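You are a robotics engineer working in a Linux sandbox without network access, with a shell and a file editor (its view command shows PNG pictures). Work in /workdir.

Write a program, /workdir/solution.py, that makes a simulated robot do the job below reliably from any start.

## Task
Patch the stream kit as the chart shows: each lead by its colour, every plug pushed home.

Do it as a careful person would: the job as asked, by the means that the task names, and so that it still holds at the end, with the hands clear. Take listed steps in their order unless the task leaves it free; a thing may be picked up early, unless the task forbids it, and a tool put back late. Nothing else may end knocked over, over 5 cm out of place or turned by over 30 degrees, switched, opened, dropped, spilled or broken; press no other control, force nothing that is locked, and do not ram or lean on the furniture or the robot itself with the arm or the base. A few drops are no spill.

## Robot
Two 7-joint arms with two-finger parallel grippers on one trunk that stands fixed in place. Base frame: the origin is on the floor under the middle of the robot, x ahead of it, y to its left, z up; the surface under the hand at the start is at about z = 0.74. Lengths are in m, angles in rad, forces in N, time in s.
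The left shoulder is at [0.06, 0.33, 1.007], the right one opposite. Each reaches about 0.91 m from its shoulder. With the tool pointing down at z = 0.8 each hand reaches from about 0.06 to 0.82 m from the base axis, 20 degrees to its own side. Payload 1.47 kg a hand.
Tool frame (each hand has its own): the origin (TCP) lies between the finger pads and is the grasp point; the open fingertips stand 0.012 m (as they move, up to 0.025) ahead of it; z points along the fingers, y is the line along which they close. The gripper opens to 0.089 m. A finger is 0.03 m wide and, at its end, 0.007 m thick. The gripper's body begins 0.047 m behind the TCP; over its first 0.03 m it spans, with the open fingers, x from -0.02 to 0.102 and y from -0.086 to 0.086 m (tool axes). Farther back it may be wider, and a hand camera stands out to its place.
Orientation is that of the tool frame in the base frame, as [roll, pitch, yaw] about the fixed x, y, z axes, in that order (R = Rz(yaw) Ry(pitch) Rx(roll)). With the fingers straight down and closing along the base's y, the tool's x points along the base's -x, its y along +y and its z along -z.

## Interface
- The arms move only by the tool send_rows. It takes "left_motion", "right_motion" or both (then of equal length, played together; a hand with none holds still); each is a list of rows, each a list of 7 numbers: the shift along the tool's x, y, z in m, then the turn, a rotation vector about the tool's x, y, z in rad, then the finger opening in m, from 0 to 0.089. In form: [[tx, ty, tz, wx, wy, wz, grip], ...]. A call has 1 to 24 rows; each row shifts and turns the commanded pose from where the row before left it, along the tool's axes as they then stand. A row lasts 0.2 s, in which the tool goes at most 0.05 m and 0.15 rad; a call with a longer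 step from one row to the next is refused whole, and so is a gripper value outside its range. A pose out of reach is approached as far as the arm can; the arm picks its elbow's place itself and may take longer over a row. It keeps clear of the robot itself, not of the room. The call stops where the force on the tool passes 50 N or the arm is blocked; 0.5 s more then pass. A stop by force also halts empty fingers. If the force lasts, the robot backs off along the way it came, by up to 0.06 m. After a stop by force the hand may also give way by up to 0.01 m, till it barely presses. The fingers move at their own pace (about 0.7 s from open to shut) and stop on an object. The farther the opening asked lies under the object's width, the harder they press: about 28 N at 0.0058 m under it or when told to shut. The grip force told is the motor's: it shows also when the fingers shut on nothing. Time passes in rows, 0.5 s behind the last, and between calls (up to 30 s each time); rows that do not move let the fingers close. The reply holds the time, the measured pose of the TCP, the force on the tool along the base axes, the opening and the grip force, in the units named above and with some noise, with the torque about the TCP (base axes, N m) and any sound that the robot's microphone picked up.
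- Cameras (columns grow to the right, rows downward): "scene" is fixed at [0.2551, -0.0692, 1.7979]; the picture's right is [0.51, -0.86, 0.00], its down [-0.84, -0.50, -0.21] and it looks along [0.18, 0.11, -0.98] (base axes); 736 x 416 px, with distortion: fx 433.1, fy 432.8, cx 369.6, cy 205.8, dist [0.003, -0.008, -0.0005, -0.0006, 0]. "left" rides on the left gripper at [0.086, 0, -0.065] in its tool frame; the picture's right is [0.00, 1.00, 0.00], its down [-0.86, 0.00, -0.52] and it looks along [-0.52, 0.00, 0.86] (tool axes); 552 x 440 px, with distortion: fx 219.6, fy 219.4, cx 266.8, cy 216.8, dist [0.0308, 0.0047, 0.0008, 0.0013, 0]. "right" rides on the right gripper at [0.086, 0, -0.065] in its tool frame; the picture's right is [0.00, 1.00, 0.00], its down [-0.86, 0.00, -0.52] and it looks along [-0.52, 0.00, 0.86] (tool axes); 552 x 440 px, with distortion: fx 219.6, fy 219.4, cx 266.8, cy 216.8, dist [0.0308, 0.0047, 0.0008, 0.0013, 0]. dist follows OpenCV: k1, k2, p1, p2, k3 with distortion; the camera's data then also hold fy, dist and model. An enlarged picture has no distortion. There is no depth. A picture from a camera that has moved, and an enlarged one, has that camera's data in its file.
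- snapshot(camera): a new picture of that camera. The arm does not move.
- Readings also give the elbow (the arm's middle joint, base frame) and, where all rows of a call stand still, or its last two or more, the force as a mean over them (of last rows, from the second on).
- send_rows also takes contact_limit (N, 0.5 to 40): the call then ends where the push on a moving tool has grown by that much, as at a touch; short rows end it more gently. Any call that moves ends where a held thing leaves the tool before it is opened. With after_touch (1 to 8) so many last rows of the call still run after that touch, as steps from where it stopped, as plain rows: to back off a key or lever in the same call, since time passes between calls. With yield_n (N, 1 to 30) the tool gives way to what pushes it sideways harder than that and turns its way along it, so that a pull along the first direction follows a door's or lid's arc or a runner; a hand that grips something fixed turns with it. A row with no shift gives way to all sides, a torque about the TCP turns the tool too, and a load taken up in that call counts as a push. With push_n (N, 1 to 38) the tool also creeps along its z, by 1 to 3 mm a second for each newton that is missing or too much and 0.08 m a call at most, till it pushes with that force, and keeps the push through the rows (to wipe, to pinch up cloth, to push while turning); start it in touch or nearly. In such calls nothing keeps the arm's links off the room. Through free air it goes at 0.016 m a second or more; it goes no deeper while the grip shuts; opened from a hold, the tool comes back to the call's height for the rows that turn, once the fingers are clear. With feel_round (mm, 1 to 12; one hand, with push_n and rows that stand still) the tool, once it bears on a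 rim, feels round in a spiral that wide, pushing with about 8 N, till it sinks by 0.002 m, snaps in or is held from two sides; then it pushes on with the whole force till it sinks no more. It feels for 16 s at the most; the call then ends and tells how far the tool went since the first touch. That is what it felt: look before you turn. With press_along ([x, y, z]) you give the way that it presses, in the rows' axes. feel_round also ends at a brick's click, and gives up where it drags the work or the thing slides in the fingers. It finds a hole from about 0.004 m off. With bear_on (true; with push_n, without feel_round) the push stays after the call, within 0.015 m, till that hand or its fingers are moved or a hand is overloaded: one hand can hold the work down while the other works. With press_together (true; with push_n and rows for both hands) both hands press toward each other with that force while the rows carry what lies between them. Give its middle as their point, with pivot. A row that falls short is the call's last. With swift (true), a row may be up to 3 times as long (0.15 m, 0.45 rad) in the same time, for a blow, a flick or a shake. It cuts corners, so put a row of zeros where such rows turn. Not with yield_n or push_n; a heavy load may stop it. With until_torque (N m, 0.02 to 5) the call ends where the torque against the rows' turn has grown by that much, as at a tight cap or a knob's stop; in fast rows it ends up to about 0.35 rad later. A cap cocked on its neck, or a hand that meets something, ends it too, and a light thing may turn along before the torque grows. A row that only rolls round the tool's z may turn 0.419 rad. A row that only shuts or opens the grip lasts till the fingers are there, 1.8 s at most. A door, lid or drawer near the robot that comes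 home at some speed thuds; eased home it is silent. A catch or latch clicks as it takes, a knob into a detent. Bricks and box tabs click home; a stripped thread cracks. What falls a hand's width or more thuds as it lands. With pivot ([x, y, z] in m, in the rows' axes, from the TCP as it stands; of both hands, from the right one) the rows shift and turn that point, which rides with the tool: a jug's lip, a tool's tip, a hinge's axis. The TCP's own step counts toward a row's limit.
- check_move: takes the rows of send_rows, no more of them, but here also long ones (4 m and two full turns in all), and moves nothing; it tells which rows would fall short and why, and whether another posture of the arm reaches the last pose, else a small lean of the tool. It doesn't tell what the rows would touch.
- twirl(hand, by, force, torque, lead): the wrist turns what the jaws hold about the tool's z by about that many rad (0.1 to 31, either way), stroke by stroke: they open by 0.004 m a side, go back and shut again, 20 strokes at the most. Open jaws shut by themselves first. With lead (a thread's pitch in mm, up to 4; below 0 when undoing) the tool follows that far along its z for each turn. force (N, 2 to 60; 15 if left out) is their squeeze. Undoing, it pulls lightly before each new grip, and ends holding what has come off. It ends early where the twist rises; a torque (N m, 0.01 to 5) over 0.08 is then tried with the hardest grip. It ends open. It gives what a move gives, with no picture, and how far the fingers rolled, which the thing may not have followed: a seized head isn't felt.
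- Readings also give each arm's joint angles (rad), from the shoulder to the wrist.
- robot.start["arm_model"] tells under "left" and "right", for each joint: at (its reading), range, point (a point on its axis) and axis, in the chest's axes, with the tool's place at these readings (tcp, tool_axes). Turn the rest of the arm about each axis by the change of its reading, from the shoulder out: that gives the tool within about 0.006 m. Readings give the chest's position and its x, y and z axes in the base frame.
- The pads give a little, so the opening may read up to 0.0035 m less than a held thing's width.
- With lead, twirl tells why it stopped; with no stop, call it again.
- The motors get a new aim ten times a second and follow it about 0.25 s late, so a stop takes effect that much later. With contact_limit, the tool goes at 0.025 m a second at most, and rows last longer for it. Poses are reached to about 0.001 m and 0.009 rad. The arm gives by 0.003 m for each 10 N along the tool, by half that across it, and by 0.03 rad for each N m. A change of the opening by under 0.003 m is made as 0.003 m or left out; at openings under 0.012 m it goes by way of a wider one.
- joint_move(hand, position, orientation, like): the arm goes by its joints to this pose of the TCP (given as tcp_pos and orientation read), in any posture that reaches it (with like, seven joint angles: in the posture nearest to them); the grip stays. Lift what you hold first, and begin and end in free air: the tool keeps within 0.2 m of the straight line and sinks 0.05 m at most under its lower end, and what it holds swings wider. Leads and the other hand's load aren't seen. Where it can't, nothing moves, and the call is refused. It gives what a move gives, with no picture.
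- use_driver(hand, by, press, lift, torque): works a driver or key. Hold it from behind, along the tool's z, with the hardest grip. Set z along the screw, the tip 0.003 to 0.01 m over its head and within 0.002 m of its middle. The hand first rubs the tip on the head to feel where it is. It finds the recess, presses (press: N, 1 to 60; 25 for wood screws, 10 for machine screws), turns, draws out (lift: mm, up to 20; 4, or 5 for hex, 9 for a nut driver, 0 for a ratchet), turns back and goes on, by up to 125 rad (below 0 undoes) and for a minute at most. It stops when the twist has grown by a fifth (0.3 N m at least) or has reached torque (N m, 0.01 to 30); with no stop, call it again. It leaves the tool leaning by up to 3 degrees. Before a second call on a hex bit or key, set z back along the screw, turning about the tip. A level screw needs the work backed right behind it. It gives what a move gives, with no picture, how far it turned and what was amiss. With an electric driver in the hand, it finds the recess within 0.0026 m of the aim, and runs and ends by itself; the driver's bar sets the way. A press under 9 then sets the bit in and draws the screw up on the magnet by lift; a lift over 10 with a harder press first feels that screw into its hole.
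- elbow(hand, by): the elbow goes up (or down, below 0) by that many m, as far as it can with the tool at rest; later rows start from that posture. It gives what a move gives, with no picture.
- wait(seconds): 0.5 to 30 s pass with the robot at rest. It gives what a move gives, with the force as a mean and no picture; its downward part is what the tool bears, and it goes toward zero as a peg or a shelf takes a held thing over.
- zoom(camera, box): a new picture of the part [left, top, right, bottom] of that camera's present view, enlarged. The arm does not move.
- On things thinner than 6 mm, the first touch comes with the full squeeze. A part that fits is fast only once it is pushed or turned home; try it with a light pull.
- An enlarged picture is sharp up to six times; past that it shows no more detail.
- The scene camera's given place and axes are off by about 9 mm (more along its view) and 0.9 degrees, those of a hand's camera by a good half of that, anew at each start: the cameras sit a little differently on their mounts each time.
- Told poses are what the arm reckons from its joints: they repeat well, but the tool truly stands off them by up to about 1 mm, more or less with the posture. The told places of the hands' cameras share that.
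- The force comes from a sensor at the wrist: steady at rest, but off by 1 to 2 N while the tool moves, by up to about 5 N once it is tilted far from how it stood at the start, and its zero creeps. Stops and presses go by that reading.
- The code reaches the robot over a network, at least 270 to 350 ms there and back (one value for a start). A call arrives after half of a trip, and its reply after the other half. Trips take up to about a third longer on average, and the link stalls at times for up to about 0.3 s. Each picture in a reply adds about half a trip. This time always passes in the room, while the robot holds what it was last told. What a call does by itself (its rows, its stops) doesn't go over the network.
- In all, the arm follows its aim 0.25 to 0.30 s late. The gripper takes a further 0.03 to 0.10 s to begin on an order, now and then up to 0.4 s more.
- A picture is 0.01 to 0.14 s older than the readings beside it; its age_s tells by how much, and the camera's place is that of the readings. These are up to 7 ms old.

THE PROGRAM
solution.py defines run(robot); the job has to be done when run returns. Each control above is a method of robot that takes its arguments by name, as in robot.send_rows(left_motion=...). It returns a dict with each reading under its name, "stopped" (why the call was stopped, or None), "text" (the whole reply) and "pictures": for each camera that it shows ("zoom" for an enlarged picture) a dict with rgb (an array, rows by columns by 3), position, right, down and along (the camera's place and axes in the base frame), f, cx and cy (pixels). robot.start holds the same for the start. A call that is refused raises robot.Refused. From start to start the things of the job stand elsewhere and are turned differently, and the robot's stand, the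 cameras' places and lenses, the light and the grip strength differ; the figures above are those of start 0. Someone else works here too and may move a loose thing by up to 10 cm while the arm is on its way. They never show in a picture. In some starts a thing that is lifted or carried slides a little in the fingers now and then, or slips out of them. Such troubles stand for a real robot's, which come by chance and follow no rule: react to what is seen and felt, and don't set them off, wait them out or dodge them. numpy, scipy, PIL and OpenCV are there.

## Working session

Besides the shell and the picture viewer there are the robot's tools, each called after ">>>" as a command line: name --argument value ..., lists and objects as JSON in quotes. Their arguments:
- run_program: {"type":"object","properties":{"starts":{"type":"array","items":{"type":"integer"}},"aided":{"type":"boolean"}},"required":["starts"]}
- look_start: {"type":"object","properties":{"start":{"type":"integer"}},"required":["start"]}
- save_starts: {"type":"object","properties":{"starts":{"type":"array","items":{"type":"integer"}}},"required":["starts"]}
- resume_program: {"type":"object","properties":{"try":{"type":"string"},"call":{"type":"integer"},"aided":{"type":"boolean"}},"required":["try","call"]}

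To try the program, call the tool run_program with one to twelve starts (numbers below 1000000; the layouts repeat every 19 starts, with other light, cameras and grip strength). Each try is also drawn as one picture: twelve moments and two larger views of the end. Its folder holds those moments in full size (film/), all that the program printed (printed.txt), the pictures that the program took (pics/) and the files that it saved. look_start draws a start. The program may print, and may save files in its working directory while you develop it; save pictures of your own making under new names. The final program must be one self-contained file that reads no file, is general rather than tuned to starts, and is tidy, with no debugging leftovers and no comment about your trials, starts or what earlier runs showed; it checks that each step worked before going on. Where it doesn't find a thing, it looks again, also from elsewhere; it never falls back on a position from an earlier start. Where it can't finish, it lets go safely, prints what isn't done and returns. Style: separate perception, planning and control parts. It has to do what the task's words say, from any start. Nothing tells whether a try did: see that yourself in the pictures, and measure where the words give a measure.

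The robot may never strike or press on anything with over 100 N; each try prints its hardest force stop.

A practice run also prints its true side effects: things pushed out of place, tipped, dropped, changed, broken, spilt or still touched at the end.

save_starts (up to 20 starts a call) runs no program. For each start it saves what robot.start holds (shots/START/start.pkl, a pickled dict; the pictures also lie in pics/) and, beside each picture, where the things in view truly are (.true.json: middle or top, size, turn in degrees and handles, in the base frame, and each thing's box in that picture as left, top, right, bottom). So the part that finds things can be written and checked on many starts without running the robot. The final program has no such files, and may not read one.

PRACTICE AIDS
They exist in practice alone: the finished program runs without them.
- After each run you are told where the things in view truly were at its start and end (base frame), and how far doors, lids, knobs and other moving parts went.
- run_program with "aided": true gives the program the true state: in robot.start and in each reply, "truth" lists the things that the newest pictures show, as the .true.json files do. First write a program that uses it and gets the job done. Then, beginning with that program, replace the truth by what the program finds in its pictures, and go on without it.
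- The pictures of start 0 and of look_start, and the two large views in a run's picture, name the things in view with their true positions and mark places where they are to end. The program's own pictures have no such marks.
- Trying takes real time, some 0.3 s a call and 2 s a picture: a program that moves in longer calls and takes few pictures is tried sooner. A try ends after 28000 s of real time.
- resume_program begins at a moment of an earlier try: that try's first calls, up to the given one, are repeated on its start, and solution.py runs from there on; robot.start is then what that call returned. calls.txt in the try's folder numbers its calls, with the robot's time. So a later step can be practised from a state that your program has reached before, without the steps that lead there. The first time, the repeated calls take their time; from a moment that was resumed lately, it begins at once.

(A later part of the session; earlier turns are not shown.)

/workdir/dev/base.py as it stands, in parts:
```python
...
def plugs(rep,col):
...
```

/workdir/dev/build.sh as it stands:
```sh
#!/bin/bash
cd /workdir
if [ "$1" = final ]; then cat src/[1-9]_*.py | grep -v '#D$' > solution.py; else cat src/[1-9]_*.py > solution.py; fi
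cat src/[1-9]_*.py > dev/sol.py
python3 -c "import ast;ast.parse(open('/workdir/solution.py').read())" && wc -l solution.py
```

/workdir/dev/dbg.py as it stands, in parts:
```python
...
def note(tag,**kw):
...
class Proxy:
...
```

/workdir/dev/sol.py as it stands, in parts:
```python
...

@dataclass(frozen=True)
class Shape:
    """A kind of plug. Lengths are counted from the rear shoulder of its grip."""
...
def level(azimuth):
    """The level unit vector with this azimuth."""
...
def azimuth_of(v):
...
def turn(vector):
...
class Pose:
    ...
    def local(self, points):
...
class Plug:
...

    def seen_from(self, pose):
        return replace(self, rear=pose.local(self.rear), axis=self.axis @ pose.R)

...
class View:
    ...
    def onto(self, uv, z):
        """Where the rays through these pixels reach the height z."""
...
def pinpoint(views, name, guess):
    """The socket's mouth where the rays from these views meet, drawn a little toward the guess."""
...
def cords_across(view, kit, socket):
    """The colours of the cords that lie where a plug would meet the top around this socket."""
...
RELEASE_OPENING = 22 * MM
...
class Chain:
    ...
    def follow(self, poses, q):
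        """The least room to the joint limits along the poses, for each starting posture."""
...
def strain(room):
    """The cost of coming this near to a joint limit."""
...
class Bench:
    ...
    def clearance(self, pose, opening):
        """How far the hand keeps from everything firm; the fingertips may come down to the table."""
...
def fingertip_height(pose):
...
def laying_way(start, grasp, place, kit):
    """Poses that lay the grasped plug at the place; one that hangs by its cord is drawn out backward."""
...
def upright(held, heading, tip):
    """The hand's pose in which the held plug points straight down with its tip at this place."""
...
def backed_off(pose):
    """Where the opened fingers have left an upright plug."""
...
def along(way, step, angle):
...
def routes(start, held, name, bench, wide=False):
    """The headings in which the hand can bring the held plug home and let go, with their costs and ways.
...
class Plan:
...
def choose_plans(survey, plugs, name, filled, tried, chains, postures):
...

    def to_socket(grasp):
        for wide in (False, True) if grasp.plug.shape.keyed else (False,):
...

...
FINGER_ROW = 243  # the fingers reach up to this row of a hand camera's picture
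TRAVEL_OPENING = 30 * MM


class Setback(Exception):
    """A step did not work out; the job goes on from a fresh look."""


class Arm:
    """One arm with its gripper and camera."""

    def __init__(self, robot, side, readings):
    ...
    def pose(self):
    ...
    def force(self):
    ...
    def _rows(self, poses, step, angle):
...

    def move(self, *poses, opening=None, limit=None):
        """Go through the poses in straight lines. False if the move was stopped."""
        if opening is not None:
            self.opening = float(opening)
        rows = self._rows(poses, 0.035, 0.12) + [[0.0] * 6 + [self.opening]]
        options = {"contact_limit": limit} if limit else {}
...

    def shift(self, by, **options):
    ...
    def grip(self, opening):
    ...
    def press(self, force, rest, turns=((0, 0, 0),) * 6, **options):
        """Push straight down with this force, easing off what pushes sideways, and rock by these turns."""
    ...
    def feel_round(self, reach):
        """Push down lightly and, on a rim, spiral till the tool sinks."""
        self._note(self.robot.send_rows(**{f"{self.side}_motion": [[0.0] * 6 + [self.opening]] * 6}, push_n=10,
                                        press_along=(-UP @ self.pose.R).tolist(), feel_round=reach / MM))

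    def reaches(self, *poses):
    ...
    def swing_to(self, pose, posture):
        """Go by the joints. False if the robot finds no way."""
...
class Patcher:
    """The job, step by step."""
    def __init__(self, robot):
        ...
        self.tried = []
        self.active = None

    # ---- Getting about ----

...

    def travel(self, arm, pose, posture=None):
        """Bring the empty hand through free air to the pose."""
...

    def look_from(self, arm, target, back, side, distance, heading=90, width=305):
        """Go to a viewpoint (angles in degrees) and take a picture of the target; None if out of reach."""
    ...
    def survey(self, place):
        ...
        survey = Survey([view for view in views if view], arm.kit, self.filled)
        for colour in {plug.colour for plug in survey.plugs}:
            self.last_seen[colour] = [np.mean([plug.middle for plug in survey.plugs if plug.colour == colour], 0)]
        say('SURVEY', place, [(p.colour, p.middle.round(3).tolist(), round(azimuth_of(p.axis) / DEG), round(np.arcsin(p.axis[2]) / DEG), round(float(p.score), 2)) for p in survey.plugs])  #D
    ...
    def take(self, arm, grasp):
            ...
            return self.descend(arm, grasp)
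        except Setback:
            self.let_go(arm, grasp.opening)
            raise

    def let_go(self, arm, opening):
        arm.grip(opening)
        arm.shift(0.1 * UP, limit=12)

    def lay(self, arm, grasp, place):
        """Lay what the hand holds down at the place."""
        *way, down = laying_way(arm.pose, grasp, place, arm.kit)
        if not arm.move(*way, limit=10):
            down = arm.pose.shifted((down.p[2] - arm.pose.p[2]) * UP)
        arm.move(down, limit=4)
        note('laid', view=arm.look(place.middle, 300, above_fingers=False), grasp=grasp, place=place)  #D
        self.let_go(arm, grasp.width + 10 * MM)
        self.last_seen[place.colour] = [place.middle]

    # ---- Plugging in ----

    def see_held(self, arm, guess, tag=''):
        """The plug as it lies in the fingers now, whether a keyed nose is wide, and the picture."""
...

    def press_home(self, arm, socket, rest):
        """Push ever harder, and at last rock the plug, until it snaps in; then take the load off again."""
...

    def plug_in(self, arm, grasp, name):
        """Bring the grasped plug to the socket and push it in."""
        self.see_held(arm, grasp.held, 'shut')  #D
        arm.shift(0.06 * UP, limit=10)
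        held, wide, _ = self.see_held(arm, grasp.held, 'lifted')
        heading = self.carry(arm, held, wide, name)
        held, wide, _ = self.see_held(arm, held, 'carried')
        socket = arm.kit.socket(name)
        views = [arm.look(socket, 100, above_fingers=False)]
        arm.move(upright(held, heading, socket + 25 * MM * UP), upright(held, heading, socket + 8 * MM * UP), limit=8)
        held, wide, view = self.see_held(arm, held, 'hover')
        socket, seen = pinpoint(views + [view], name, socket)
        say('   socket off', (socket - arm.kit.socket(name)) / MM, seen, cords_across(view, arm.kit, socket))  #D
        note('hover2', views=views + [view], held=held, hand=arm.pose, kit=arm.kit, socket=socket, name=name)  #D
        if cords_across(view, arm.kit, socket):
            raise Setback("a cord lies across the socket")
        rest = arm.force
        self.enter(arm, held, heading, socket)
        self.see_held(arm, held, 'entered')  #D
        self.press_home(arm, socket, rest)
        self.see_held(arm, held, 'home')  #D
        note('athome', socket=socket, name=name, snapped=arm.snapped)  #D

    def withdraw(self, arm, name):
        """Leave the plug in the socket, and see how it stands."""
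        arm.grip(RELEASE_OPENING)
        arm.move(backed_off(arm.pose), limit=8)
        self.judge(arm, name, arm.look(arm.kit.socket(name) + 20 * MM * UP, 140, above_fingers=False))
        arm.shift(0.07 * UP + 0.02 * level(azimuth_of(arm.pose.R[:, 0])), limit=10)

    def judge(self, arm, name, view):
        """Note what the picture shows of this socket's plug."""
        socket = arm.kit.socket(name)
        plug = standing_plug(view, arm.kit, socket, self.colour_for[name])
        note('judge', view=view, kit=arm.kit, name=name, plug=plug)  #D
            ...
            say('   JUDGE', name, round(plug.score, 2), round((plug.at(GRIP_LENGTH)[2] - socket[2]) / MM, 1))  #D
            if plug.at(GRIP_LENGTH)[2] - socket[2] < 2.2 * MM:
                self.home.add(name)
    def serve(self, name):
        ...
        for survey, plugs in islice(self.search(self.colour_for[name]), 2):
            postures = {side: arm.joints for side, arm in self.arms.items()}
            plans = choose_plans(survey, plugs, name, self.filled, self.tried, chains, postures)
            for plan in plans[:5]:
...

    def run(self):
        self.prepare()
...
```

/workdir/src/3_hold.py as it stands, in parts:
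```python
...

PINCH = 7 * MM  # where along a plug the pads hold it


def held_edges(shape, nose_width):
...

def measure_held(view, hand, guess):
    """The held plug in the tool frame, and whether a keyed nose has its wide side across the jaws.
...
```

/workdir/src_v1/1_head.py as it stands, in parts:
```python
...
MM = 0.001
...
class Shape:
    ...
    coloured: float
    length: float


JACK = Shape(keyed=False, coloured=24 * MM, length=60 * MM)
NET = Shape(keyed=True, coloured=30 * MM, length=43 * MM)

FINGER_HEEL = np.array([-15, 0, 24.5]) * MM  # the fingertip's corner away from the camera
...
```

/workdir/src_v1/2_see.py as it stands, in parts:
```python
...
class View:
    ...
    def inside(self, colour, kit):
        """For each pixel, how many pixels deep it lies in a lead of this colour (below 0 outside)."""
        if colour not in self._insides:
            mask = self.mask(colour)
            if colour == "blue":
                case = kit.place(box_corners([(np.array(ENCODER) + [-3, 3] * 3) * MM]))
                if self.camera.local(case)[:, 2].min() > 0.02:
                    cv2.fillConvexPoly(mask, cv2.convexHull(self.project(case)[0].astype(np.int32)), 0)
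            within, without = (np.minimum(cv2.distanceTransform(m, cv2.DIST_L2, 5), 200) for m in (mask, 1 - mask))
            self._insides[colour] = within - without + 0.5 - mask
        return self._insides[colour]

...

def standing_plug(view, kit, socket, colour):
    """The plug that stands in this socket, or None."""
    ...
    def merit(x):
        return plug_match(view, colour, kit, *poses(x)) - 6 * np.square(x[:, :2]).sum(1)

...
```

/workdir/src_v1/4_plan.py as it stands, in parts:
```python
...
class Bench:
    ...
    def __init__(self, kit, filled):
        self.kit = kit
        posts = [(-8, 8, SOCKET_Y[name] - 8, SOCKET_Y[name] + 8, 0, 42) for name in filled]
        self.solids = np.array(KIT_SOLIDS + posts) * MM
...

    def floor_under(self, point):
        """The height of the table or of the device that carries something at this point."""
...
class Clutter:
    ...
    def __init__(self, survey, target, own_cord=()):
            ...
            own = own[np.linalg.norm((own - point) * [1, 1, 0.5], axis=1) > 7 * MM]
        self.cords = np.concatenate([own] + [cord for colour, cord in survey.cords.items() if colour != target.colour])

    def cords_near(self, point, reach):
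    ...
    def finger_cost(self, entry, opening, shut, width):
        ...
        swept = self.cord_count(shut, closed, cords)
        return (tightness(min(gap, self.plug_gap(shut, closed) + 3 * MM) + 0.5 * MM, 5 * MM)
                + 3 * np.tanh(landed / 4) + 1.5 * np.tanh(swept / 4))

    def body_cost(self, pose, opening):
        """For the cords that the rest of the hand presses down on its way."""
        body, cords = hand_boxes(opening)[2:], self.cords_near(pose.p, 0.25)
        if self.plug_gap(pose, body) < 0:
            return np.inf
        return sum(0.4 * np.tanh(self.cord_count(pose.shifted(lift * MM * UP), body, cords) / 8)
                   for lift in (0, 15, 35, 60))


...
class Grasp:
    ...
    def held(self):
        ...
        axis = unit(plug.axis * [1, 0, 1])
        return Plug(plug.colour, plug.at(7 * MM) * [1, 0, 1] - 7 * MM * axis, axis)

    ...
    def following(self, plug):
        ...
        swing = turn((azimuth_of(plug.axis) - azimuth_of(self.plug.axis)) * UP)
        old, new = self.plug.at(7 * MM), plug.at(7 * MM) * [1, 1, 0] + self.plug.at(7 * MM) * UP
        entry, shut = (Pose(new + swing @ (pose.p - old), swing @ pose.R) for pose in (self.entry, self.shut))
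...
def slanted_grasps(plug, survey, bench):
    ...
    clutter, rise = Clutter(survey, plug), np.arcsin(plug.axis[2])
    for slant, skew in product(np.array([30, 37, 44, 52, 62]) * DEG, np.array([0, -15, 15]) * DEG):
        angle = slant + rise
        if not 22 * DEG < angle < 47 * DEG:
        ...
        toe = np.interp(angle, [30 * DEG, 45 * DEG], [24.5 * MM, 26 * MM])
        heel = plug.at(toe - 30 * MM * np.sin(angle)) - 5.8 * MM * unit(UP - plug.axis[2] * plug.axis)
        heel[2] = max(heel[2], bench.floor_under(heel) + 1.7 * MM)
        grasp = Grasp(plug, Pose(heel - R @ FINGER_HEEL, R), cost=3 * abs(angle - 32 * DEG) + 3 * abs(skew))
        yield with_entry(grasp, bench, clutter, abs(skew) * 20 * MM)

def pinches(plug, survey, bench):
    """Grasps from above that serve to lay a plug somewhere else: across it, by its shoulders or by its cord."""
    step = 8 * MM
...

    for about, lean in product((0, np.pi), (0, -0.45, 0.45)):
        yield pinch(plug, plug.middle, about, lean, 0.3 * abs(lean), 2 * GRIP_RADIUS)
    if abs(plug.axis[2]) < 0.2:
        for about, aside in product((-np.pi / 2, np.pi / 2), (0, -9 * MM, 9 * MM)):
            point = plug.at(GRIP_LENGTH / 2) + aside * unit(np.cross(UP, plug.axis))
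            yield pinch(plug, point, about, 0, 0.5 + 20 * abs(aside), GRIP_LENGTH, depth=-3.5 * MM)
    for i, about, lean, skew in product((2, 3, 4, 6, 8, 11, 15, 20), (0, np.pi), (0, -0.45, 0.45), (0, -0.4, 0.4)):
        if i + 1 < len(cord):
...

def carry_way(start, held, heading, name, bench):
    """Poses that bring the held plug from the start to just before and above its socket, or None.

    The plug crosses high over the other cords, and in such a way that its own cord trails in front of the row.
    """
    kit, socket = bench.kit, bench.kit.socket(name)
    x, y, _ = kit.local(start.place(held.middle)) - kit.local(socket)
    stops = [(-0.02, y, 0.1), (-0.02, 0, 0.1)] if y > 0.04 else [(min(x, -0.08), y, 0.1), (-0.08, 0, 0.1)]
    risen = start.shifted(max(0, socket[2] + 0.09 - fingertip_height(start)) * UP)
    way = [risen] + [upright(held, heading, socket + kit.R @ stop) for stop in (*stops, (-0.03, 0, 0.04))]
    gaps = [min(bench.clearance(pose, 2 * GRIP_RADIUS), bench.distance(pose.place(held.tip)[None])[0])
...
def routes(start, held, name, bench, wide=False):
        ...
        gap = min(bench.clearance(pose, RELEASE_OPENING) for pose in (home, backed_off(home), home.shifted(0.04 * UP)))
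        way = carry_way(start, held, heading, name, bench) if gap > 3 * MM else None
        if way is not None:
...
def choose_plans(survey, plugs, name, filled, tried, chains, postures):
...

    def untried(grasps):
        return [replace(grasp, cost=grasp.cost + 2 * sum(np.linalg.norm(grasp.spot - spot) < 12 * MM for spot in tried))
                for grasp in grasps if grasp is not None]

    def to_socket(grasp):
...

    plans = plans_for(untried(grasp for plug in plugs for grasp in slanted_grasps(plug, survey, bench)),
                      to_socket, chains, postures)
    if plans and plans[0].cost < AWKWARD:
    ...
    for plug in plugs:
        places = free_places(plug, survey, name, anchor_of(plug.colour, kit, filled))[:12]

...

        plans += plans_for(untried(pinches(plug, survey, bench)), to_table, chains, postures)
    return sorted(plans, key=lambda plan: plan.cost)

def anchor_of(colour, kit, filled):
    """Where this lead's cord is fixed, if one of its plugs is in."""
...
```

```bash
cd /workdir; python3 - <<'E'
import re
def sub(path, old, new, count=1):
    s=open(path).read()
    assert s.count(old)>=1,(path,old)
    if count==1: assert s.count(old)==1,(path,old,s.count(old))
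    open(path,'w').write(s.replace(old,new))
S='src/2_see.py'
sub(S,'''        """For each pixel, how many pixels deep it lies in a lead of this colour (below 0 outside)."""
        if colour not in self._insides:
            mask = self.mask(colour)
            if colour == "blue":
''','''        """For each pixel, how many pixels deep it lies in a lead of this colour (below 0 outside).

        The encoder is as blue as the blue lead, and is blanked out where the kit is given.
        """
        key = colour, colour == "blue" and kit is not None
        if key not in self._insides:
            mask = self.mask(colour)
            if key[1]:
''')
sub(S,'''            self._insides[colour] = within - without + 0.5 - mask
        return self._insides[colour]''','''            self._insides[key] = within - without + 0.5 - mask
        return self._insides[key]''')
sub(S,'def standing_plug(view, kit, socket, colour):','def standing_plug(view, socket, colour):')
sub(S,'return plug_match(view, colour, kit, *poses(x)) - 6','return plug_match(view, colour, None, *poses(x)) - 6')

H='src/3_hold.py'
s=open(H).read()
s=s[:s.index('def measure_held')]+'''def measure_held(shots, guess):
    """The held plug in the tool frame, and whether a keyed nose has its wide side across the jaws.

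    The shots are (view, hand's pose). They tell little about the plug's distance and slant, so these
    stay as guessed unless the plug has clearly slipped.
    """
    side = np.array([0.0, 1.0, 0.0])
    axis = unit(guess.axis * [1, 0, 1])
    frame = np.array([axis, side, np.cross(side, axis)])
    spreads = np.array([10 * MM, 0.7 * MM, 5 * MM, 1.5 * DEG, 20 * DEG])
    maps = {blur: [edge_maps(view, blur) for view, _ in shots] for blur in (2.0, 0.8)}

    def poses(x):
        axes = unit(axis + x[:, 3:] @ frame[1:])
        return guess.at(PINCH) * [1, 0, 1] + x[:, :3] @ frame - PINCH * axes, axes

    def merit(x, blur, edges):
        rears, axes = poses(x)
        across = unit(side - axes[:, 1:2] * axes)
        frames = np.stack([axes, across, np.cross(across, axes)], 1)
        sharpness = [pick_up(image, view.project(hand.place(rears[:, None] + places @ frames))[0]).mean(1)
                     for (view, hand), images in zip(shots, maps[blur]) for image, places in zip(images, edges)]
        return np.mean(sharpness, 0) - 0.015 * np.square(x / spreads).sum(1)

    def fit(nose_width, slipped):
        edges = held_edges(guess.shape, nose_width)
        grid = np.array(list(product(np.arange(-14, 14.1, 0.5) * MM, np.array([-0.6, 0, 0.6]) * MM,
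                                     np.arange(-6, 8.1, 2) * MM if slipped else [0], [0],
                                     np.arange(-30, 30.1, 2) * DEG if slipped else [0])))
        x = grid[merit(grid, 2.0, edges).argmax()]
        steps = np.array([0.4 * MM, 0.2 * MM, (0.01 + slipped) * 0.8 * MM, 0.5 * DEG, (0.01 + slipped) * DEG])
        for blur in maps:
            x, score = climb(lambda trials: merit(trials, blur, edges), x, blur * steps, 10)
        say('      fit', slipped, nose_width, round(score, 2), (x / [MM, MM, MM, DEG, DEG]).round(1))  #D
        if slipped:
            x[2] -= BLOOM
            score -= 0.08 if abs(x[2]) > 2.5 * MM or abs(x[4]) > 5 * DEG else 1
        rears, axes = poses(x[None])
        return Plug(guess.colour, rears[0], axes[0], score), nose_width == max(NOSE)

    fits = [fit(*case) for case in product(NOSE if guess.shape.keyed else NOSE[:1], (False, True))]
    return max(fits, key=lambda option: option[0].score)


'''
s=s.replace('PINCH = 7 * MM  # where along a plug the pads hold it\n','PINCH = 7 * MM  # where along a plug the pads hold it\nBLOOM = 1.5 * MM  # a lit plug looks about this much nearer than it is\n')
open(H,'w').write(s)

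P='src/4_plan.py'
sub(P,'''        self.cords = np.concatenate([own] + [cord for colour, cord in survey.cords.items() if colour != target.colour])
''','''        self.foreign = np.concatenate([cord for colour, cord in survey.cords.items() if colour != target.colour])
        self.cords = np.concatenate([own, self.foreign])
''')
sub(P,'''        return (tightness(min(gap, self.plug_gap(shut, closed) + 3 * MM) + 0.5 * MM, 5 * MM)
                + 3''','''        return (2 * tightness(min(gap, self.plug_gap(shut, closed) + 3 * MM) + 2 * MM, 6 * MM)
                + 3''')
sub(P,'''        """For the cords that the rest of the hand presses down on its way."""
        body, cords = hand_boxes(opening)[2:], self.cords_near(pose.p, 0.25)
        if self.plug_gap(pose, body) < 0:
            return np.inf
        return sum(0.4 * np.tanh(self.cord_count(pose.shifted(lift * MM * UP), body, cords) / 8)
                   for lift in (0, 15, 35, 60))
''','''        """For the cords that the rest of the hand presses down on its way, or that could hook round a finger."""
        body, cords = hand_boxes(opening)[2:], self.cords_near(pose.p, 0.25)
        if self.plug_gap(pose, body) < 0:
            return np.inf
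        way = [pose.shifted(lift * MM * UP) for lift in (0, 15, 35, 60)]
        throat = np.array([(-13, 13, 0, opening / MM / 2 + 4, -50, 2)]) * MM
        return (sum(0.4 * np.tanh(self.cord_count(passed, body, cords) / 8) for passed in way)
                + 5 * np.tanh(max(self.cord_count(passed, throat, self.foreign) for passed in way) / 15))
''')
sub(P,'''        return Plug(plug.colour, plug.at(7 * MM) * [1, 0, 1] - 7 * MM * axis, axis)''','''        return Plug(plug.colour, plug.at(PINCH) * [1, 0, 1] - PINCH * axis, axis)''')
sub(P,'''old, new = self.plug.at(7 * MM), plug.at(7 * MM) * [1, 1, 0] + self.plug.at(7 * MM) * UP''','''old, new = self.plug.at(PINCH), plug.at(PINCH) * [1, 1, 0] + self.plug.at(PINCH) * UP''')
sub(P,'''    for slant, skew in product(np.array([30, 37, 44, 52, 62]) * DEG, np.array([0, -15, 15]) * DEG):
''','''    depths = {5.8 * MM: 0, 2 * MM: 0.4} if plug.shape.keyed else {5.8 * MM: 0}
    for slant, skew, depth in product(np.array([30, 37, 44, 52, 62]) * DEG, np.array([0, -15, 15]) * DEG, depths):
''')
sub(P,'''        heel = plug.at(toe - 30 * MM * np.sin(angle)) - 5.8 * MM * unit''','''        heel = plug.at(toe - 30 * MM * np.sin(angle)) - depth * unit''')
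sub(P,'''        grasp = Grasp(plug, Pose(heel - R @ FINGER_HEEL, R), cost=3 * abs(angle - 32 * DEG) + 3 * abs(skew))
        yield with_entry(grasp, bench, clutter, abs(skew) * 20 * MM)''','''        cost = 3 * abs(angle - 32 * DEG) + 3 * abs(skew) + depths[depth]
        yield with_entry(Grasp(plug, Pose(heel - R @ FINGER_HEEL, R), cost=cost), bench, clutter, abs(skew) * 20 * MM)''')
sub(P,'''across it, by its shoulders or by its cord."""''','''by its grip, by its bare end or by its cord."""''')
sub(P,'''    for about, lean in product((0, np.pi), (0, -0.45, 0.45)):
        yield pinch(plug, plug.middle, about, lean, 0.3 * abs(lean), 2 * GRIP_RADIUS)
    if abs(plug.axis[2]) < 0.2:
        for about, aside in product((-np.pi / 2, np.pi / 2), (0, -9 * MM, 9 * MM)):
            point = plug.at(GRIP_LENGTH / 2) + aside * unit(np.cross(UP, plug.axis))
            yield pinch(plug, point, about, 0, 0.5 + 20 * abs(aside), GRIP_LENGTH, depth=-3.5 * MM)
''','''    for about, (depth, cost) in product((0, np.pi), ((9 * MM, 0), (2.2 * MM, 0.3))):
        for lean in (0, -0.45, 0.45):
            yield pinch(plug, plug.middle, about, lean, cost + 0.3 * abs(lean), 2 * GRIP_RADIUS, depth=depth)
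        yield pinch(plug, plug.at(GRIP_LENGTH + 17.5 * MM), about, 0, cost + 0.6, plug.shape.end_width, depth=depth)
''')
sub(P,'''def carry_way(start, held, heading, name, bench):''','''def carry_way(start, held, heading, name, bench, anchor):''')
sub(P,'''    stops = [(-0.02, y, 0.1), (-0.02, 0, 0.1)] if y > 0.04 else [(min(x, -0.08), y, 0.1), (-0.08, 0, 0.1)]
''','''    if y > 0.04:
        stops = [(-0.02, y, 0.1), (-0.02, 0, 0.1)]
    elif anchor is not None and socket[1] - anchor[1] > CORD_LENGTH / 2:
        stops = [(min(x, -0.07), min(y, -0.06), 0.085), (-0.07, -0.06, 0.085)]
    else:
        stops = [(min(x, -0.08), y, 0.1), (-0.08, 0, 0.1)]
''')
sub(P,'(*stops, (-0.03, 0, 0.04))]','(*stops, (-0.025, 0, 0.03))]')
sub(P,'''    The plug crosses high over the other cords, and in such a way that its own cord trails in front of the row.''',
'''    The plug crosses high over the other cords, and so that its own cord stays slack and trails in front of the row.''')
sub(P,'''        way = carry_way(start, held, heading, name, bench) if gap > 3 * MM else None''','''        way = carry_way(start, held, heading, name, bench) if gap > 3 * MM else None''')
sub(P,'''def carry_way(start, held, heading, name, bench, anchor):''','''def carry_way(start, held, heading, name, bench):''')
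sub(P,'''    kit, socket = bench.kit, bench.kit.socket(name)
''','''    kit, socket, anchor = bench.kit, bench.kit.socket(name), bench.anchor_of(held.colour)
''')
sub(P,'''        self.kit = kit
        posts =''','''        self.kit, self.filled = kit, set(filled)
        posts =''')
sub(P,'''    def floor_under(self, point):''','''    def anchor_of(self, colour):
        """Where this lead's cord is fixed, if one of its plugs is in."""
        return next((self.kit.socket(name) + 0.04 * UP for name in PATCH_CHART[colour] if name in self.filled), None)

    def floor_under(self, point):''')
s=open(P).read(); s=s[:s.index('def anchor_of(colour, kit, filled)')]; open(P,'w').write(s)
sub(P,'anchor_of(plug.colour, kit, filled))[:12]','bench.anchor_of(plug.colour))[:12]')
sub(P,'''    def untried(grasps):
        return [replace(grasp, cost=grasp.cost + 2 * sum(np.linalg.norm(grasp.spot - spot) < 12 * MM for spot in tried))
                for grasp in grasps if grasp is not None]
''','''    def rated(plug, grasps):
        """A grasp costs more where it was tried before, or leaves the other plug lying close to the devices."""
        left_behind = sum(2.5 * np.clip((0.04 - bench.distance(other.middle[None])[0]) / 0.025, 0, 1)
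                          for other in plugs if other is not plug)
        return [replace(grasp, cost=grasp.cost + left_behind + 2 * sum(np.linalg.norm(grasp.spot - spot) < 12 * MM
                                                                       for spot in tried))
                for grasp in grasps if grasp is not None]
''')
sub(P,'''    plans = plans_for(untried(grasp for plug in plugs for grasp in slanted_grasps(plug, survey, bench)),
                      to_socket, chains, postures)''','''    plans = plans_for([grasp for plug in plugs for grasp in rated(plug, slanted_grasps(plug, survey, bench))],
                      to_socket, chains, postures)''')
sub(P,'plans_for(untried(pinches(plug, survey, bench))','plans_for(rated(plug, pinches(plug, survey, bench))')
A='src/1_head.py'
sub(A,'''    length: float


JACK = Shape(keyed=False, coloured=24 * MM, length=60 * MM)
NET = Shape(keyed=True, coloured=30 * MM, length=43 * MM)''','''    length: float
    end_width: float


JACK = Shape(keyed=False, coloured=24 * MM, length=60 * MM, end_width=6.35 * MM)
NET = Shape(keyed=True, coloured=30 * MM, length=43 * MM, end_width=np.mean(NOSE) * MM)''')
E
cat dev/plan.py
```

```text
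import sys,time; sys.path.insert(0,'/workdir/dev')
from rd import *
np.set_printoptions(precision=3,suppress=True,linewidth=200)
r=sys.argv[1]
st=notes(r,'start')[0]['start']
chest=Pose(np.array(st['chest position']),np.array(st['chest axes']).T)
chains={s:Chain(st['arm_model'][s],chest) for s in('right','left')}
post={s:np.array(st[s+'_joint angles']) for s in chains}
ims=[]
for arg in sys.argv[2:]:
    n,name=arg.split(':'); name=[k for k in SOCKET_Y if k.endswith(name)][0]
    x=[x for x in notes(r,'survey') if x['n']==int(n)][0]
    filled=x.get('seated') or x.get('filled') or set()
    t=time.time(); sv=Survey(x['survey'].views,x['kit'],filled); t1=time.time()
    colour=[c for c in PATCH_CHART if name in PATCH_CHART[c]][0]
    plugs=[p for p in sv.plugs if p.colour==colour]
    print(n,name,[(p.colour,p.middle,round(azimuth_of(p.axis)/DEG),round(np.arcsin(p.axis[2])/DEG),round(p.score,2)) for p in plugs])
    plans=choose_plans(sv,plugs,name,filled,[],chains,post)
    print('  times',round(t1-t,1),round(time.time()-t1,1),len(plans))
    for p in plans[:4]:
        print('  ',p.side,round(p.cost,2),round(p.grasp.cost,2),'spot',p.grasp.spot,'slack',p.grasp.slack,'open',round(p.grasp.opening,3),'R',p.grasp.shut.R[:,2],None if p.place is None else (p.place.middle,round(azimuth_of(p.place.axis)/DEG)),p.posture)
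    for v in sv.views[:2]:
        im=bgr(v)
        for p in sv.plugs: draw_plug(im,v,p)
        for p in plugs:
            for q in v.project(sv.cord_behind(p,0.008))[0]: cv2.circle(im,tuple(q.astype(int)),1,(0,0,0),-1)
        if plans:
            g=plans[0].grasp; b=hand_boxes(g.opening)[0]
            for sgn in (1,-1):
                c=np.array([(b[0],sgn*b[2],b[5]),(b[1],sgn*b[2],b[5]),(b[1],sgn*b[3],b[5]),(b[0],sgn*b[3],b[5])])
                cv2.polylines(im,[v.project(g.entry.place(c))[0].astype(np.int32)],True,(255,0,255),1)
            if plans[0].place is not None: draw_plug(im,v,plans[0].place,(0,0,255))
        ims.append(im)
save('a',ims,4,0.87)
```

```bash
cd /workdir; cat > dev/sub.py <<'E'
def sub(path, old, new):
    s=open(path).read()
    assert s.count(old)==1,(path,old,s.count(old))
    open(path,'w').write(s.replace(old,new))
def between(path, first, last, new):
    """replace from `first` up to (not including) `last`"""
    s=open(path).read()
    assert s.count(first)==1,(first,s.count(first))
    i=s.index(first); j=s.index(last,i+1) if last else len(s)
    open(path,'w').write(s[:i]+new+s[j:])
A,S,H,P,C=[f'/workdir/src/{n}.py' for n in ('1_head','2_see','3_hold','4_plan','5_ctrl')]
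E
python3 - <<'E'
import sys; sys.path.insert(0,'dev')
from sub import *
between(P,'    def rated(plug, grasps):','    def to_socket(grasp):','''    def rated(plug, grasps):
        """A grasp costs more on a doubtful plug, where it was tried before, or if it leaves the harder plug for later."""
        extra = 6 * max(0, 0.8 - plug.score) + sum(
            2.5 * np.clip((0.04 - bench.distance(other.middle[None])[0]) / 0.025, 0, 1)
            for other in plugs if other is not plug and other.score > 0.7)
        return [replace(grasp, cost=grasp.cost + extra + 2 * sum(np.linalg.norm(grasp.spot - spot) < 12 * MM
                                                                 for spot in tried))
                for grasp in grasps if grasp is not None]

''')
sub(C,'''    """A step did not work out; the job goes on from a fresh look."""
''','''    """A step did not work out; the job goes on from a fresh look."""


class Caught(Exception):
    """A hand cannot be moved away without force."""
''')
sub(C,'''    def move(self, *poses, opening=None, limit=None):
        """Go through the poses in straight lines. False if the move was stopped."""
        if opening is not None:
            self.opening = float(opening)
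        rows = self._rows(poses, 0.035, 0.12) + [[0.0] * 6 + [self.opening]]''','''    def move(self, *poses, opening=None, limit=None, step=0.035):
        """Go through the poses in straight lines. False if the move was stopped."""
        if opening is not None:
            self.opening = float(opening)
        rows = self._rows(poses, step, 0.12) + [[0.0] * 6 + [self.opening]]''')
sub(C,'push_n=10,\n','push_n=6,\n')
between(C,'    def travel(self, arm, pose, posture=None):','    def look_from(','''    def rise(self, arm):
        """Lift the empty hand clear of the cords. Where one is hooked on it, give way and twist it off."""
        for twist in (0.9, -1.8, 1.8, -0.9, 0):
            free = arm.force
            if arm.pose.p[2] > CLEAR_HEIGHT - 0.02 or arm.shift((CLEAR_HEIGHT - arm.pose.p[2]) * UP, limit=5):
                return
            pull = unit(arm.force - free - 0.5 * UP)
            say('   HOOKED', arm.force - free)  #D
            note('hooked', view=arm.look(None, 552, above_fingers=False))  #D
            for pose in (Pose(arm.pose.p + share * pull, turn(twist * UP) @ arm.pose.R) for share in (0.06, 0.03, 0)):
                if self.bench(arm).clearance(pose, 60 * MM) > 5 * MM and fingertip_height(pose) > arm.kit.table + 0.02:
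                    arm.move(pose, opening=60 * MM, limit=8)
                    break
        raise Caught(f"a cord is caught on the {arm.side} hand")

    def swing(self, arm, pose, posture):
        """Go by the joints; a hand that is held back on the way returns, and is not sent again."""
        before, joints = arm.pose, arm.joints
        if arm.swing_to(pose, posture):
            return True
        if np.abs(arm.joints - joints).max() > 0.01:
            arm.swing_to(before, joints)
            self.collisions += 1
            if self.collisions > 2:
                raise Caught(f"the {arm.side} arm is held back again and again")
        return False

    def travel(self, arm, pose, posture=None):
        """Bring the empty hand through free air to the pose."""
        def aloft(low):
            return Pose(np.array([min(low.p[0], 0.38), low.p[1], max(low.p[2], 1.04)]), low.R)

        for goal in [posture] if posture is not None else arm.chain.postures(pose, arm.joints)[:3]:
            if not self.swing_is_clear(arm, goal):
                say('   detour')  #D
                arm.move(aloft(arm.pose))
                self.swing(arm, aloft(pose), goal)
            if self.swing(arm, pose, goal):
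                return True
        return False

''')
sub(C,'TRAVEL_OPENING = 30 * MM\n','TRAVEL_OPENING = 30 * MM\nCLEAR_HEIGHT = 0.95\n')
sub(C,'''        self.active = None
''','''        self.active = None
        self.collisions = 0
''')
sub(C,'''        for colour in {plug.colour for plug in survey.plugs}:
''','''        for plug, name in product(list(survey.plugs), self.order):
            if self.colour_for[name] == plug.colour and plug.stands_at(arm.kit.socket(name)):
                self.filled[name] = plug
                survey.plugs.remove(plug)
        for colour in {plug.colour for plug in survey.plugs}:
''')
sub(A,'''@dataclass(frozen=True)
class Plug:''','''@dataclass(frozen=True, eq=False)
class Plug:''')
sub(A,'''    def seen_from(self, pose):''','''    def stands_at(self, socket):
        return self.axis[2] < -0.9 and self.distance(socket, 0, self.shape.length) < 6 * MM

    def seen_from(self, pose):''')
between(C,'    def let_go(self, arm, opening):','    # ---- Plugging in ----','''    def let_go(self, arm, opening):
        arm.grip(opening)
        self.rise(arm)

    def lay(self, arm, grasp, place):
        """Lay what the hand holds down at the place or, if it is held up on the way, where it came from."""
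        *way, down = laying_way(arm.pose, grasp, place, arm.kit)
        if not arm.move(*way, limit=7):
            say('   lay stopped')  #D
            place, down = grasp.plug, grasp.shut
            arm.move(down.shifted((arm.pose.p[2] - down.p[2]) * UP), limit=7)
        arm.move(down, limit=4)
        note('laid', view=arm.look(place.middle, 300, above_fingers=False), grasp=grasp, place=place)  #D
        self.let_go(arm, grasp.width + 12 * MM)
        self.last_seen[place.colour] = [place.middle]

''')
between(C,'    def see_held(self, arm, guess','    def press_home(self','''    def shot(self, arm, held):
        """A picture of the plug in the fingers, with the hand's pose."""
        if arm.width < 2 * GRIP_RADIUS - 4 * MM:
            raise Setback("the plug slipped out of the fingers")
        view = arm.look(arm.pose.place(held.at(22 * MM)), 175, above_fingers=False)
        note('held', stage='', view=view, held=held, hand=arm.pose, kit=arm.kit)  #D
        return view, arm.pose

    def see_held(self, shots, guess):
        """The plug as it lies in the fingers now, and whether a keyed nose is wide."""
        held, wide = measure_held(shots, guess)
        say('   held', round(held.score, 2), wide, 'dtip', ((held.tip - guess.tip) / MM).round(1), 'dang', round(np.degrees(np.arcsin(held.axis[0]) - np.arcsin(guess.axis[0])), 1))  #D
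        if held.score < 0.35:
            raise Setback("the plug lies askew in the fingers")
        return held, wide

    def carry(self, arm, held, wide, name):
        """Bring the held plug, turned upright, to just before its socket; gives the hand's heading there."""
        options = []
        for heading, cost, way in routes(arm.pose, held, name, self.bench(arm), wide):
            room = arm.chain.follow(along(way, 0.1, 0.45), arm.joints[None])
            options.append((cost + min(strain(room)[0], 3), heading, way))
        for cost, heading, way in sorted(options, key=lambda option: option[0]):
            if arm.reaches(*way[1:]):
                say('   carry', round(heading / DEG), round(cost, 2))  #D
                if not arm.move(*way[1:-1], limit=9):
                    raise Setback("the plug was held up on its way")
                return heading
        raise Setback("the arm cannot bring the plug to its socket like this")

    def enter(self, arm, held, heading, socket, rest):
        """Bring the tip into the socket's mouth. Where it lands beside it, see by how much and try again."""
        def sunk():
            say('   tip', ((arm.pose.place(held.tip) - socket) / MM).round(1), (arm.force - rest).round(1))  #D
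            return socket[2] - arm.pose.place(held.tip)[2] > 5.5 * MM

        for reach in (0, 0, 4 * MM, 8 * MM):
            arm.move(upright(held, heading, socket + 4 * MM * UP), limit=6)
            arm.move(upright(held, heading, socket - 7 * MM * UP), limit=4, step=3 * MM)
            if sunk():
                return
            arm.feel_round(reach) if reach else arm.press(6, rest)
            view, hand = self.shot(arm, held)
            if sunk():
                return
            held, _ = self.see_held([(view, hand)], held)
            resting = hand.local(view.onto(view.project(hand.place(held.tip))[0], socket[2]))
            say('   resting', ((hand.place(resting) - socket) / MM).round(1))  #D
            held = replace(held, rear=held.rear + np.clip(resting - held.tip, -4 * MM, 4 * MM))
            arm.shift(8 * MM * UP)
        raise Setback("the plug did not find the socket's mouth")

''')
between(C,'    def plug_in(self, arm, grasp, name):','    def judge(self','''    def plug_in(self, arm, grasp, name):
        """Bring the grasped plug to the socket and push it in."""
        arm.shift(0.06 * UP, limit=9)
        held, wide = self.see_held([self.shot(arm, grasp.held)], grasp.held)
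        heading = self.carry(arm, held, wide, name)
        shots, socket = [self.shot(arm, held)], arm.kit.socket(name)
        views = [arm.look(socket, 100, above_fingers=False)]
        arm.move(upright(held, heading, socket + 20 * MM * UP), upright(held, heading, socket + 10 * MM * UP), limit=8)
        shots.append(self.shot(arm, held))
        held, _ = self.see_held(shots, held)
        socket, seen = pinpoint(views + [shots[-1][0]], name, socket)
        say('   socket off', (socket - arm.kit.socket(name)) / MM, seen, cords_across(shots[-1][0], arm.kit, socket))  #D
        if cords_across(shots[-1][0], arm.kit, socket):
            raise Setback("a cord lies across the socket")
        rest = arm.force
        self.enter(arm, held, heading, socket, rest)
        self.press_home(arm, socket, rest)
        note('athome', socket=socket, name=name, snapped=arm.snapped)  #D

    def withdraw(self, arm, name):
        """Leave the plug in the socket, and see how it stands."""
        arm.grip(RELEASE_OPENING)
        arm.move(backed_off(arm.pose), limit=8)
        self.judge(arm, name, arm.look(arm.kit.socket(name) + 20 * MM * UP, 140, above_fingers=False))
        arm.shift(0.05 * UP + 0.02 * level(azimuth_of(arm.pose.R[:, 0])), limit=6)
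        self.rise(arm)

''')
sub(C,'plug = standing_plug(view, arm.kit, socket,','plug = standing_plug(view, socket,')
sub(C,'< 2.2 * MM:','< 1.6 * MM:')
sub(C,'''            postures = {side: arm.joints for side, arm in self.arms.items()}
''','''            if name in self.filled:
                return self.inspect(name)
            postures = {side: arm.joints for side, arm in self.arms.items()}
''')
sub(C,'''                except Setback:
                    self.lay(arm, grasp, grasp.plug)
                    raise''','''                except Setback:
                    if arm.width > 2 * GRIP_RADIUS - 4 * MM:
                        self.lay(arm, grasp, grasp.plug)
                    else:
                        self.let_go(arm, TRAVEL_OPENING)
                    raise''')
between(C,'    def run(self):',None,'''    def patch(self):
        self.prepare()
        for _ in range(2):
            for name in self.order:
                self.complete(name)
            for name in reversed(self.order):
                self.inspect(name)
            if len(self.home) == len(self.order):
                break
        self.park(self.arms[self.active])


def run(robot):
    robot = Proxy(robot)  #D
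    patcher = Patcher(robot)
    try:
        patcher.patch()
    except (Setback, Caught) as trouble:
        print(f"Stopped: {trouble}.")
    missing = [name for name in patcher.order if name not in patcher.home]
    print(f"Not done: no plug is home in {', '.join(missing)}." if missing else "All ten plugs are home.")
''')
E
dev/build.sh; cd dev; python3 plan.py 21 "49:MODEM NET" "791:STAGE CAM OUT" "686:IN 2" "430:IN 3"; cp ../v/a.png ../v/b.png; python3 plan.py 12 "231:VIEW"
```

```text
1660 solution.py
49 MODEM NET [('purple', array([ 0.337, -0.197,  0.748]), 96, 2, np.float64(0.96)), ('purple', array([ 0.36 , -0.192,  0.752]), 103, -2, np.float64(0.95))]
  times 0.4 6.8 104
   right 4.36 1.93 spot [ 0.346 -0.294  0.748] slack 0.064 open 0.025 R [ 0.036 -0.434 -0.9  ] (array([ 0.473, -0.287,  0.748]), 75) [ 0.375 -0.476  0.09   2.621 -0.406  1.195 -1.012]
   right 4.36 1.93 spot [ 0.346 -0.294  0.748] slack 0.064 open 0.025 R [ 0.036 -0.434 -0.9  ] (array([ 0.473, -0.287,  0.748]), 75) [ 0.313 -0.48   0.147  2.624 -0.382  1.184  2.107]
   right 4.37 1.93 spot [ 0.346 -0.294  0.748] slack 0.064 open 0.025 R [ 0.036 -0.434 -0.9  ] (array([ 0.473, -0.317,  0.748]), 100) [-0.178 -0.584  0.602  2.638 -0.132  1.119 -1.264]
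   right 4.4 1.93 spot [ 0.346 -0.294  0.748] slack 0.064 open 0.025 R [ 0.036 -0.434 -0.9  ] (array([ 0.473, -0.317,  0.748]), 100) [ 0.313 -0.48   0.147  2.624 -0.382  1.184  2.107]
791 STAGE CAM OUT [('red', array([0.519, 0.22 , 0.746]), 98, 0, np.float64(0.87))]
  times 0.3 1.8 40
   left 10.71 7.77 spot [0.523 0.182 0.74 ] slack 0.016 open 0.033 R [ 0.  0. -1.] (array([0.426, 0.25 , 0.746]), 100) [ 0.35   0.099 -0.043  2.05   0.005  0.993 -1.578]
   left 10.71 7.77 spot [0.523 0.182 0.74 ] slack 0.016 open 0.033 R [-0. -0. -1.] (array([0.426, 0.25 , 0.746]), 100) [ 0.364  0.099 -0.056  2.05   0.007  0.993  1.563]
   left 10.73 7.77 spot [0.523 0.182 0.74 ] slack 0.016 open 0.033 R [ 0.  0. -1.] (array([0.426, 0.28 , 0.746]), 100) [ 0.35   0.099 -0.043  2.05   0.005  0.993 -1.578]
   left 10.73 7.77 spot [0.523 0.182 0.74 ] slack 0.016 open 0.033 R [-0. -0. -1.] (array([0.426, 0.28 , 0.746]), 100) [ 0.364  0.099 -0.056  2.05   0.007  0.993  1.563]
686 SWITCHER IN 2 [('red', array([0.474, 0.292, 0.746]), 79, 1, np.float64(0.92)), ('red', array([0.523, 0.27 , 0.746]), 89, 1, np.float64(0.83))]
  times 0.3 4.6 133
   left 3.31 3.03 spot [0.475 0.296 0.753] slack 0.0 open 0.033 R [ 0.152  0.784 -0.602] None [ 0.466  0.09   0.098  2.225 -0.868  1.381  2.372]
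   left 3.4 3.16 spot [0.475 0.297 0.754] slack 0.0 open 0.033 R [ 0.164  0.85  -0.5  ] None [ 0.515  0.161  0.098  2.199 -0.931  1.474  2.444]
   left 3.53 3.19 spot [0.475 0.295 0.751] slack 0.0 open 0.033 R [ 0.137  0.706 -0.695] None [ 0.424  0.038  0.082  2.235 -0.795  1.29   2.287]
   left 3.65 3.36 spot [0.477 0.296 0.754] slack 0.0 open 0.038 R [ 0.379  0.779 -0.5  ] None [ 0.465  0.01   0.151  2.398 -1.097  1.291  2.384]
430 SWITCHER IN 3 [('blue', array([0.416, 0.278, 0.747]), 122, -2, np.float64(0.9)), ('blue', array([0.375, 0.261, 0.747]), 121, -1, np.float64(0.9))]
  times 0.3 1.4 14
   left 0.49 0.17 spot [0.414 0.282 0.753] slack 0.0 open 0.033 R [-0.425  0.676 -0.602] None [ 0.585  0.34  -0.128  1.852 -0.407  1.769  2.672]
   left 0.67 0.34 spot [0.413 0.283 0.754] slack 0.0 open 0.033 R [-0.461  0.733 -0.5  ] None [ 0.649  0.431 -0.172  1.788 -0.421  1.859  2.673]
   left 0.76 0.43 spot [0.372 0.266 0.754] slack 0.0 open 0.033 R [-0.445  0.743 -0.5  ] None [ 0.741  0.351 -0.193  1.907 -0.382  1.844  2.725]
   left 0.78 0.37 spot [0.373 0.265 0.753] slack 0.0 open 0.033 R [-0.411  0.685 -0.602] None [ 0.658  0.249 -0.121  1.976 -0.373  1.759  2.733]
231 SWITCHER VIEW [('green', array([ 0.525, -0.174,  0.751]), 92, -10, np.float64(0.74))]
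  times 0.5 0.7 0
```

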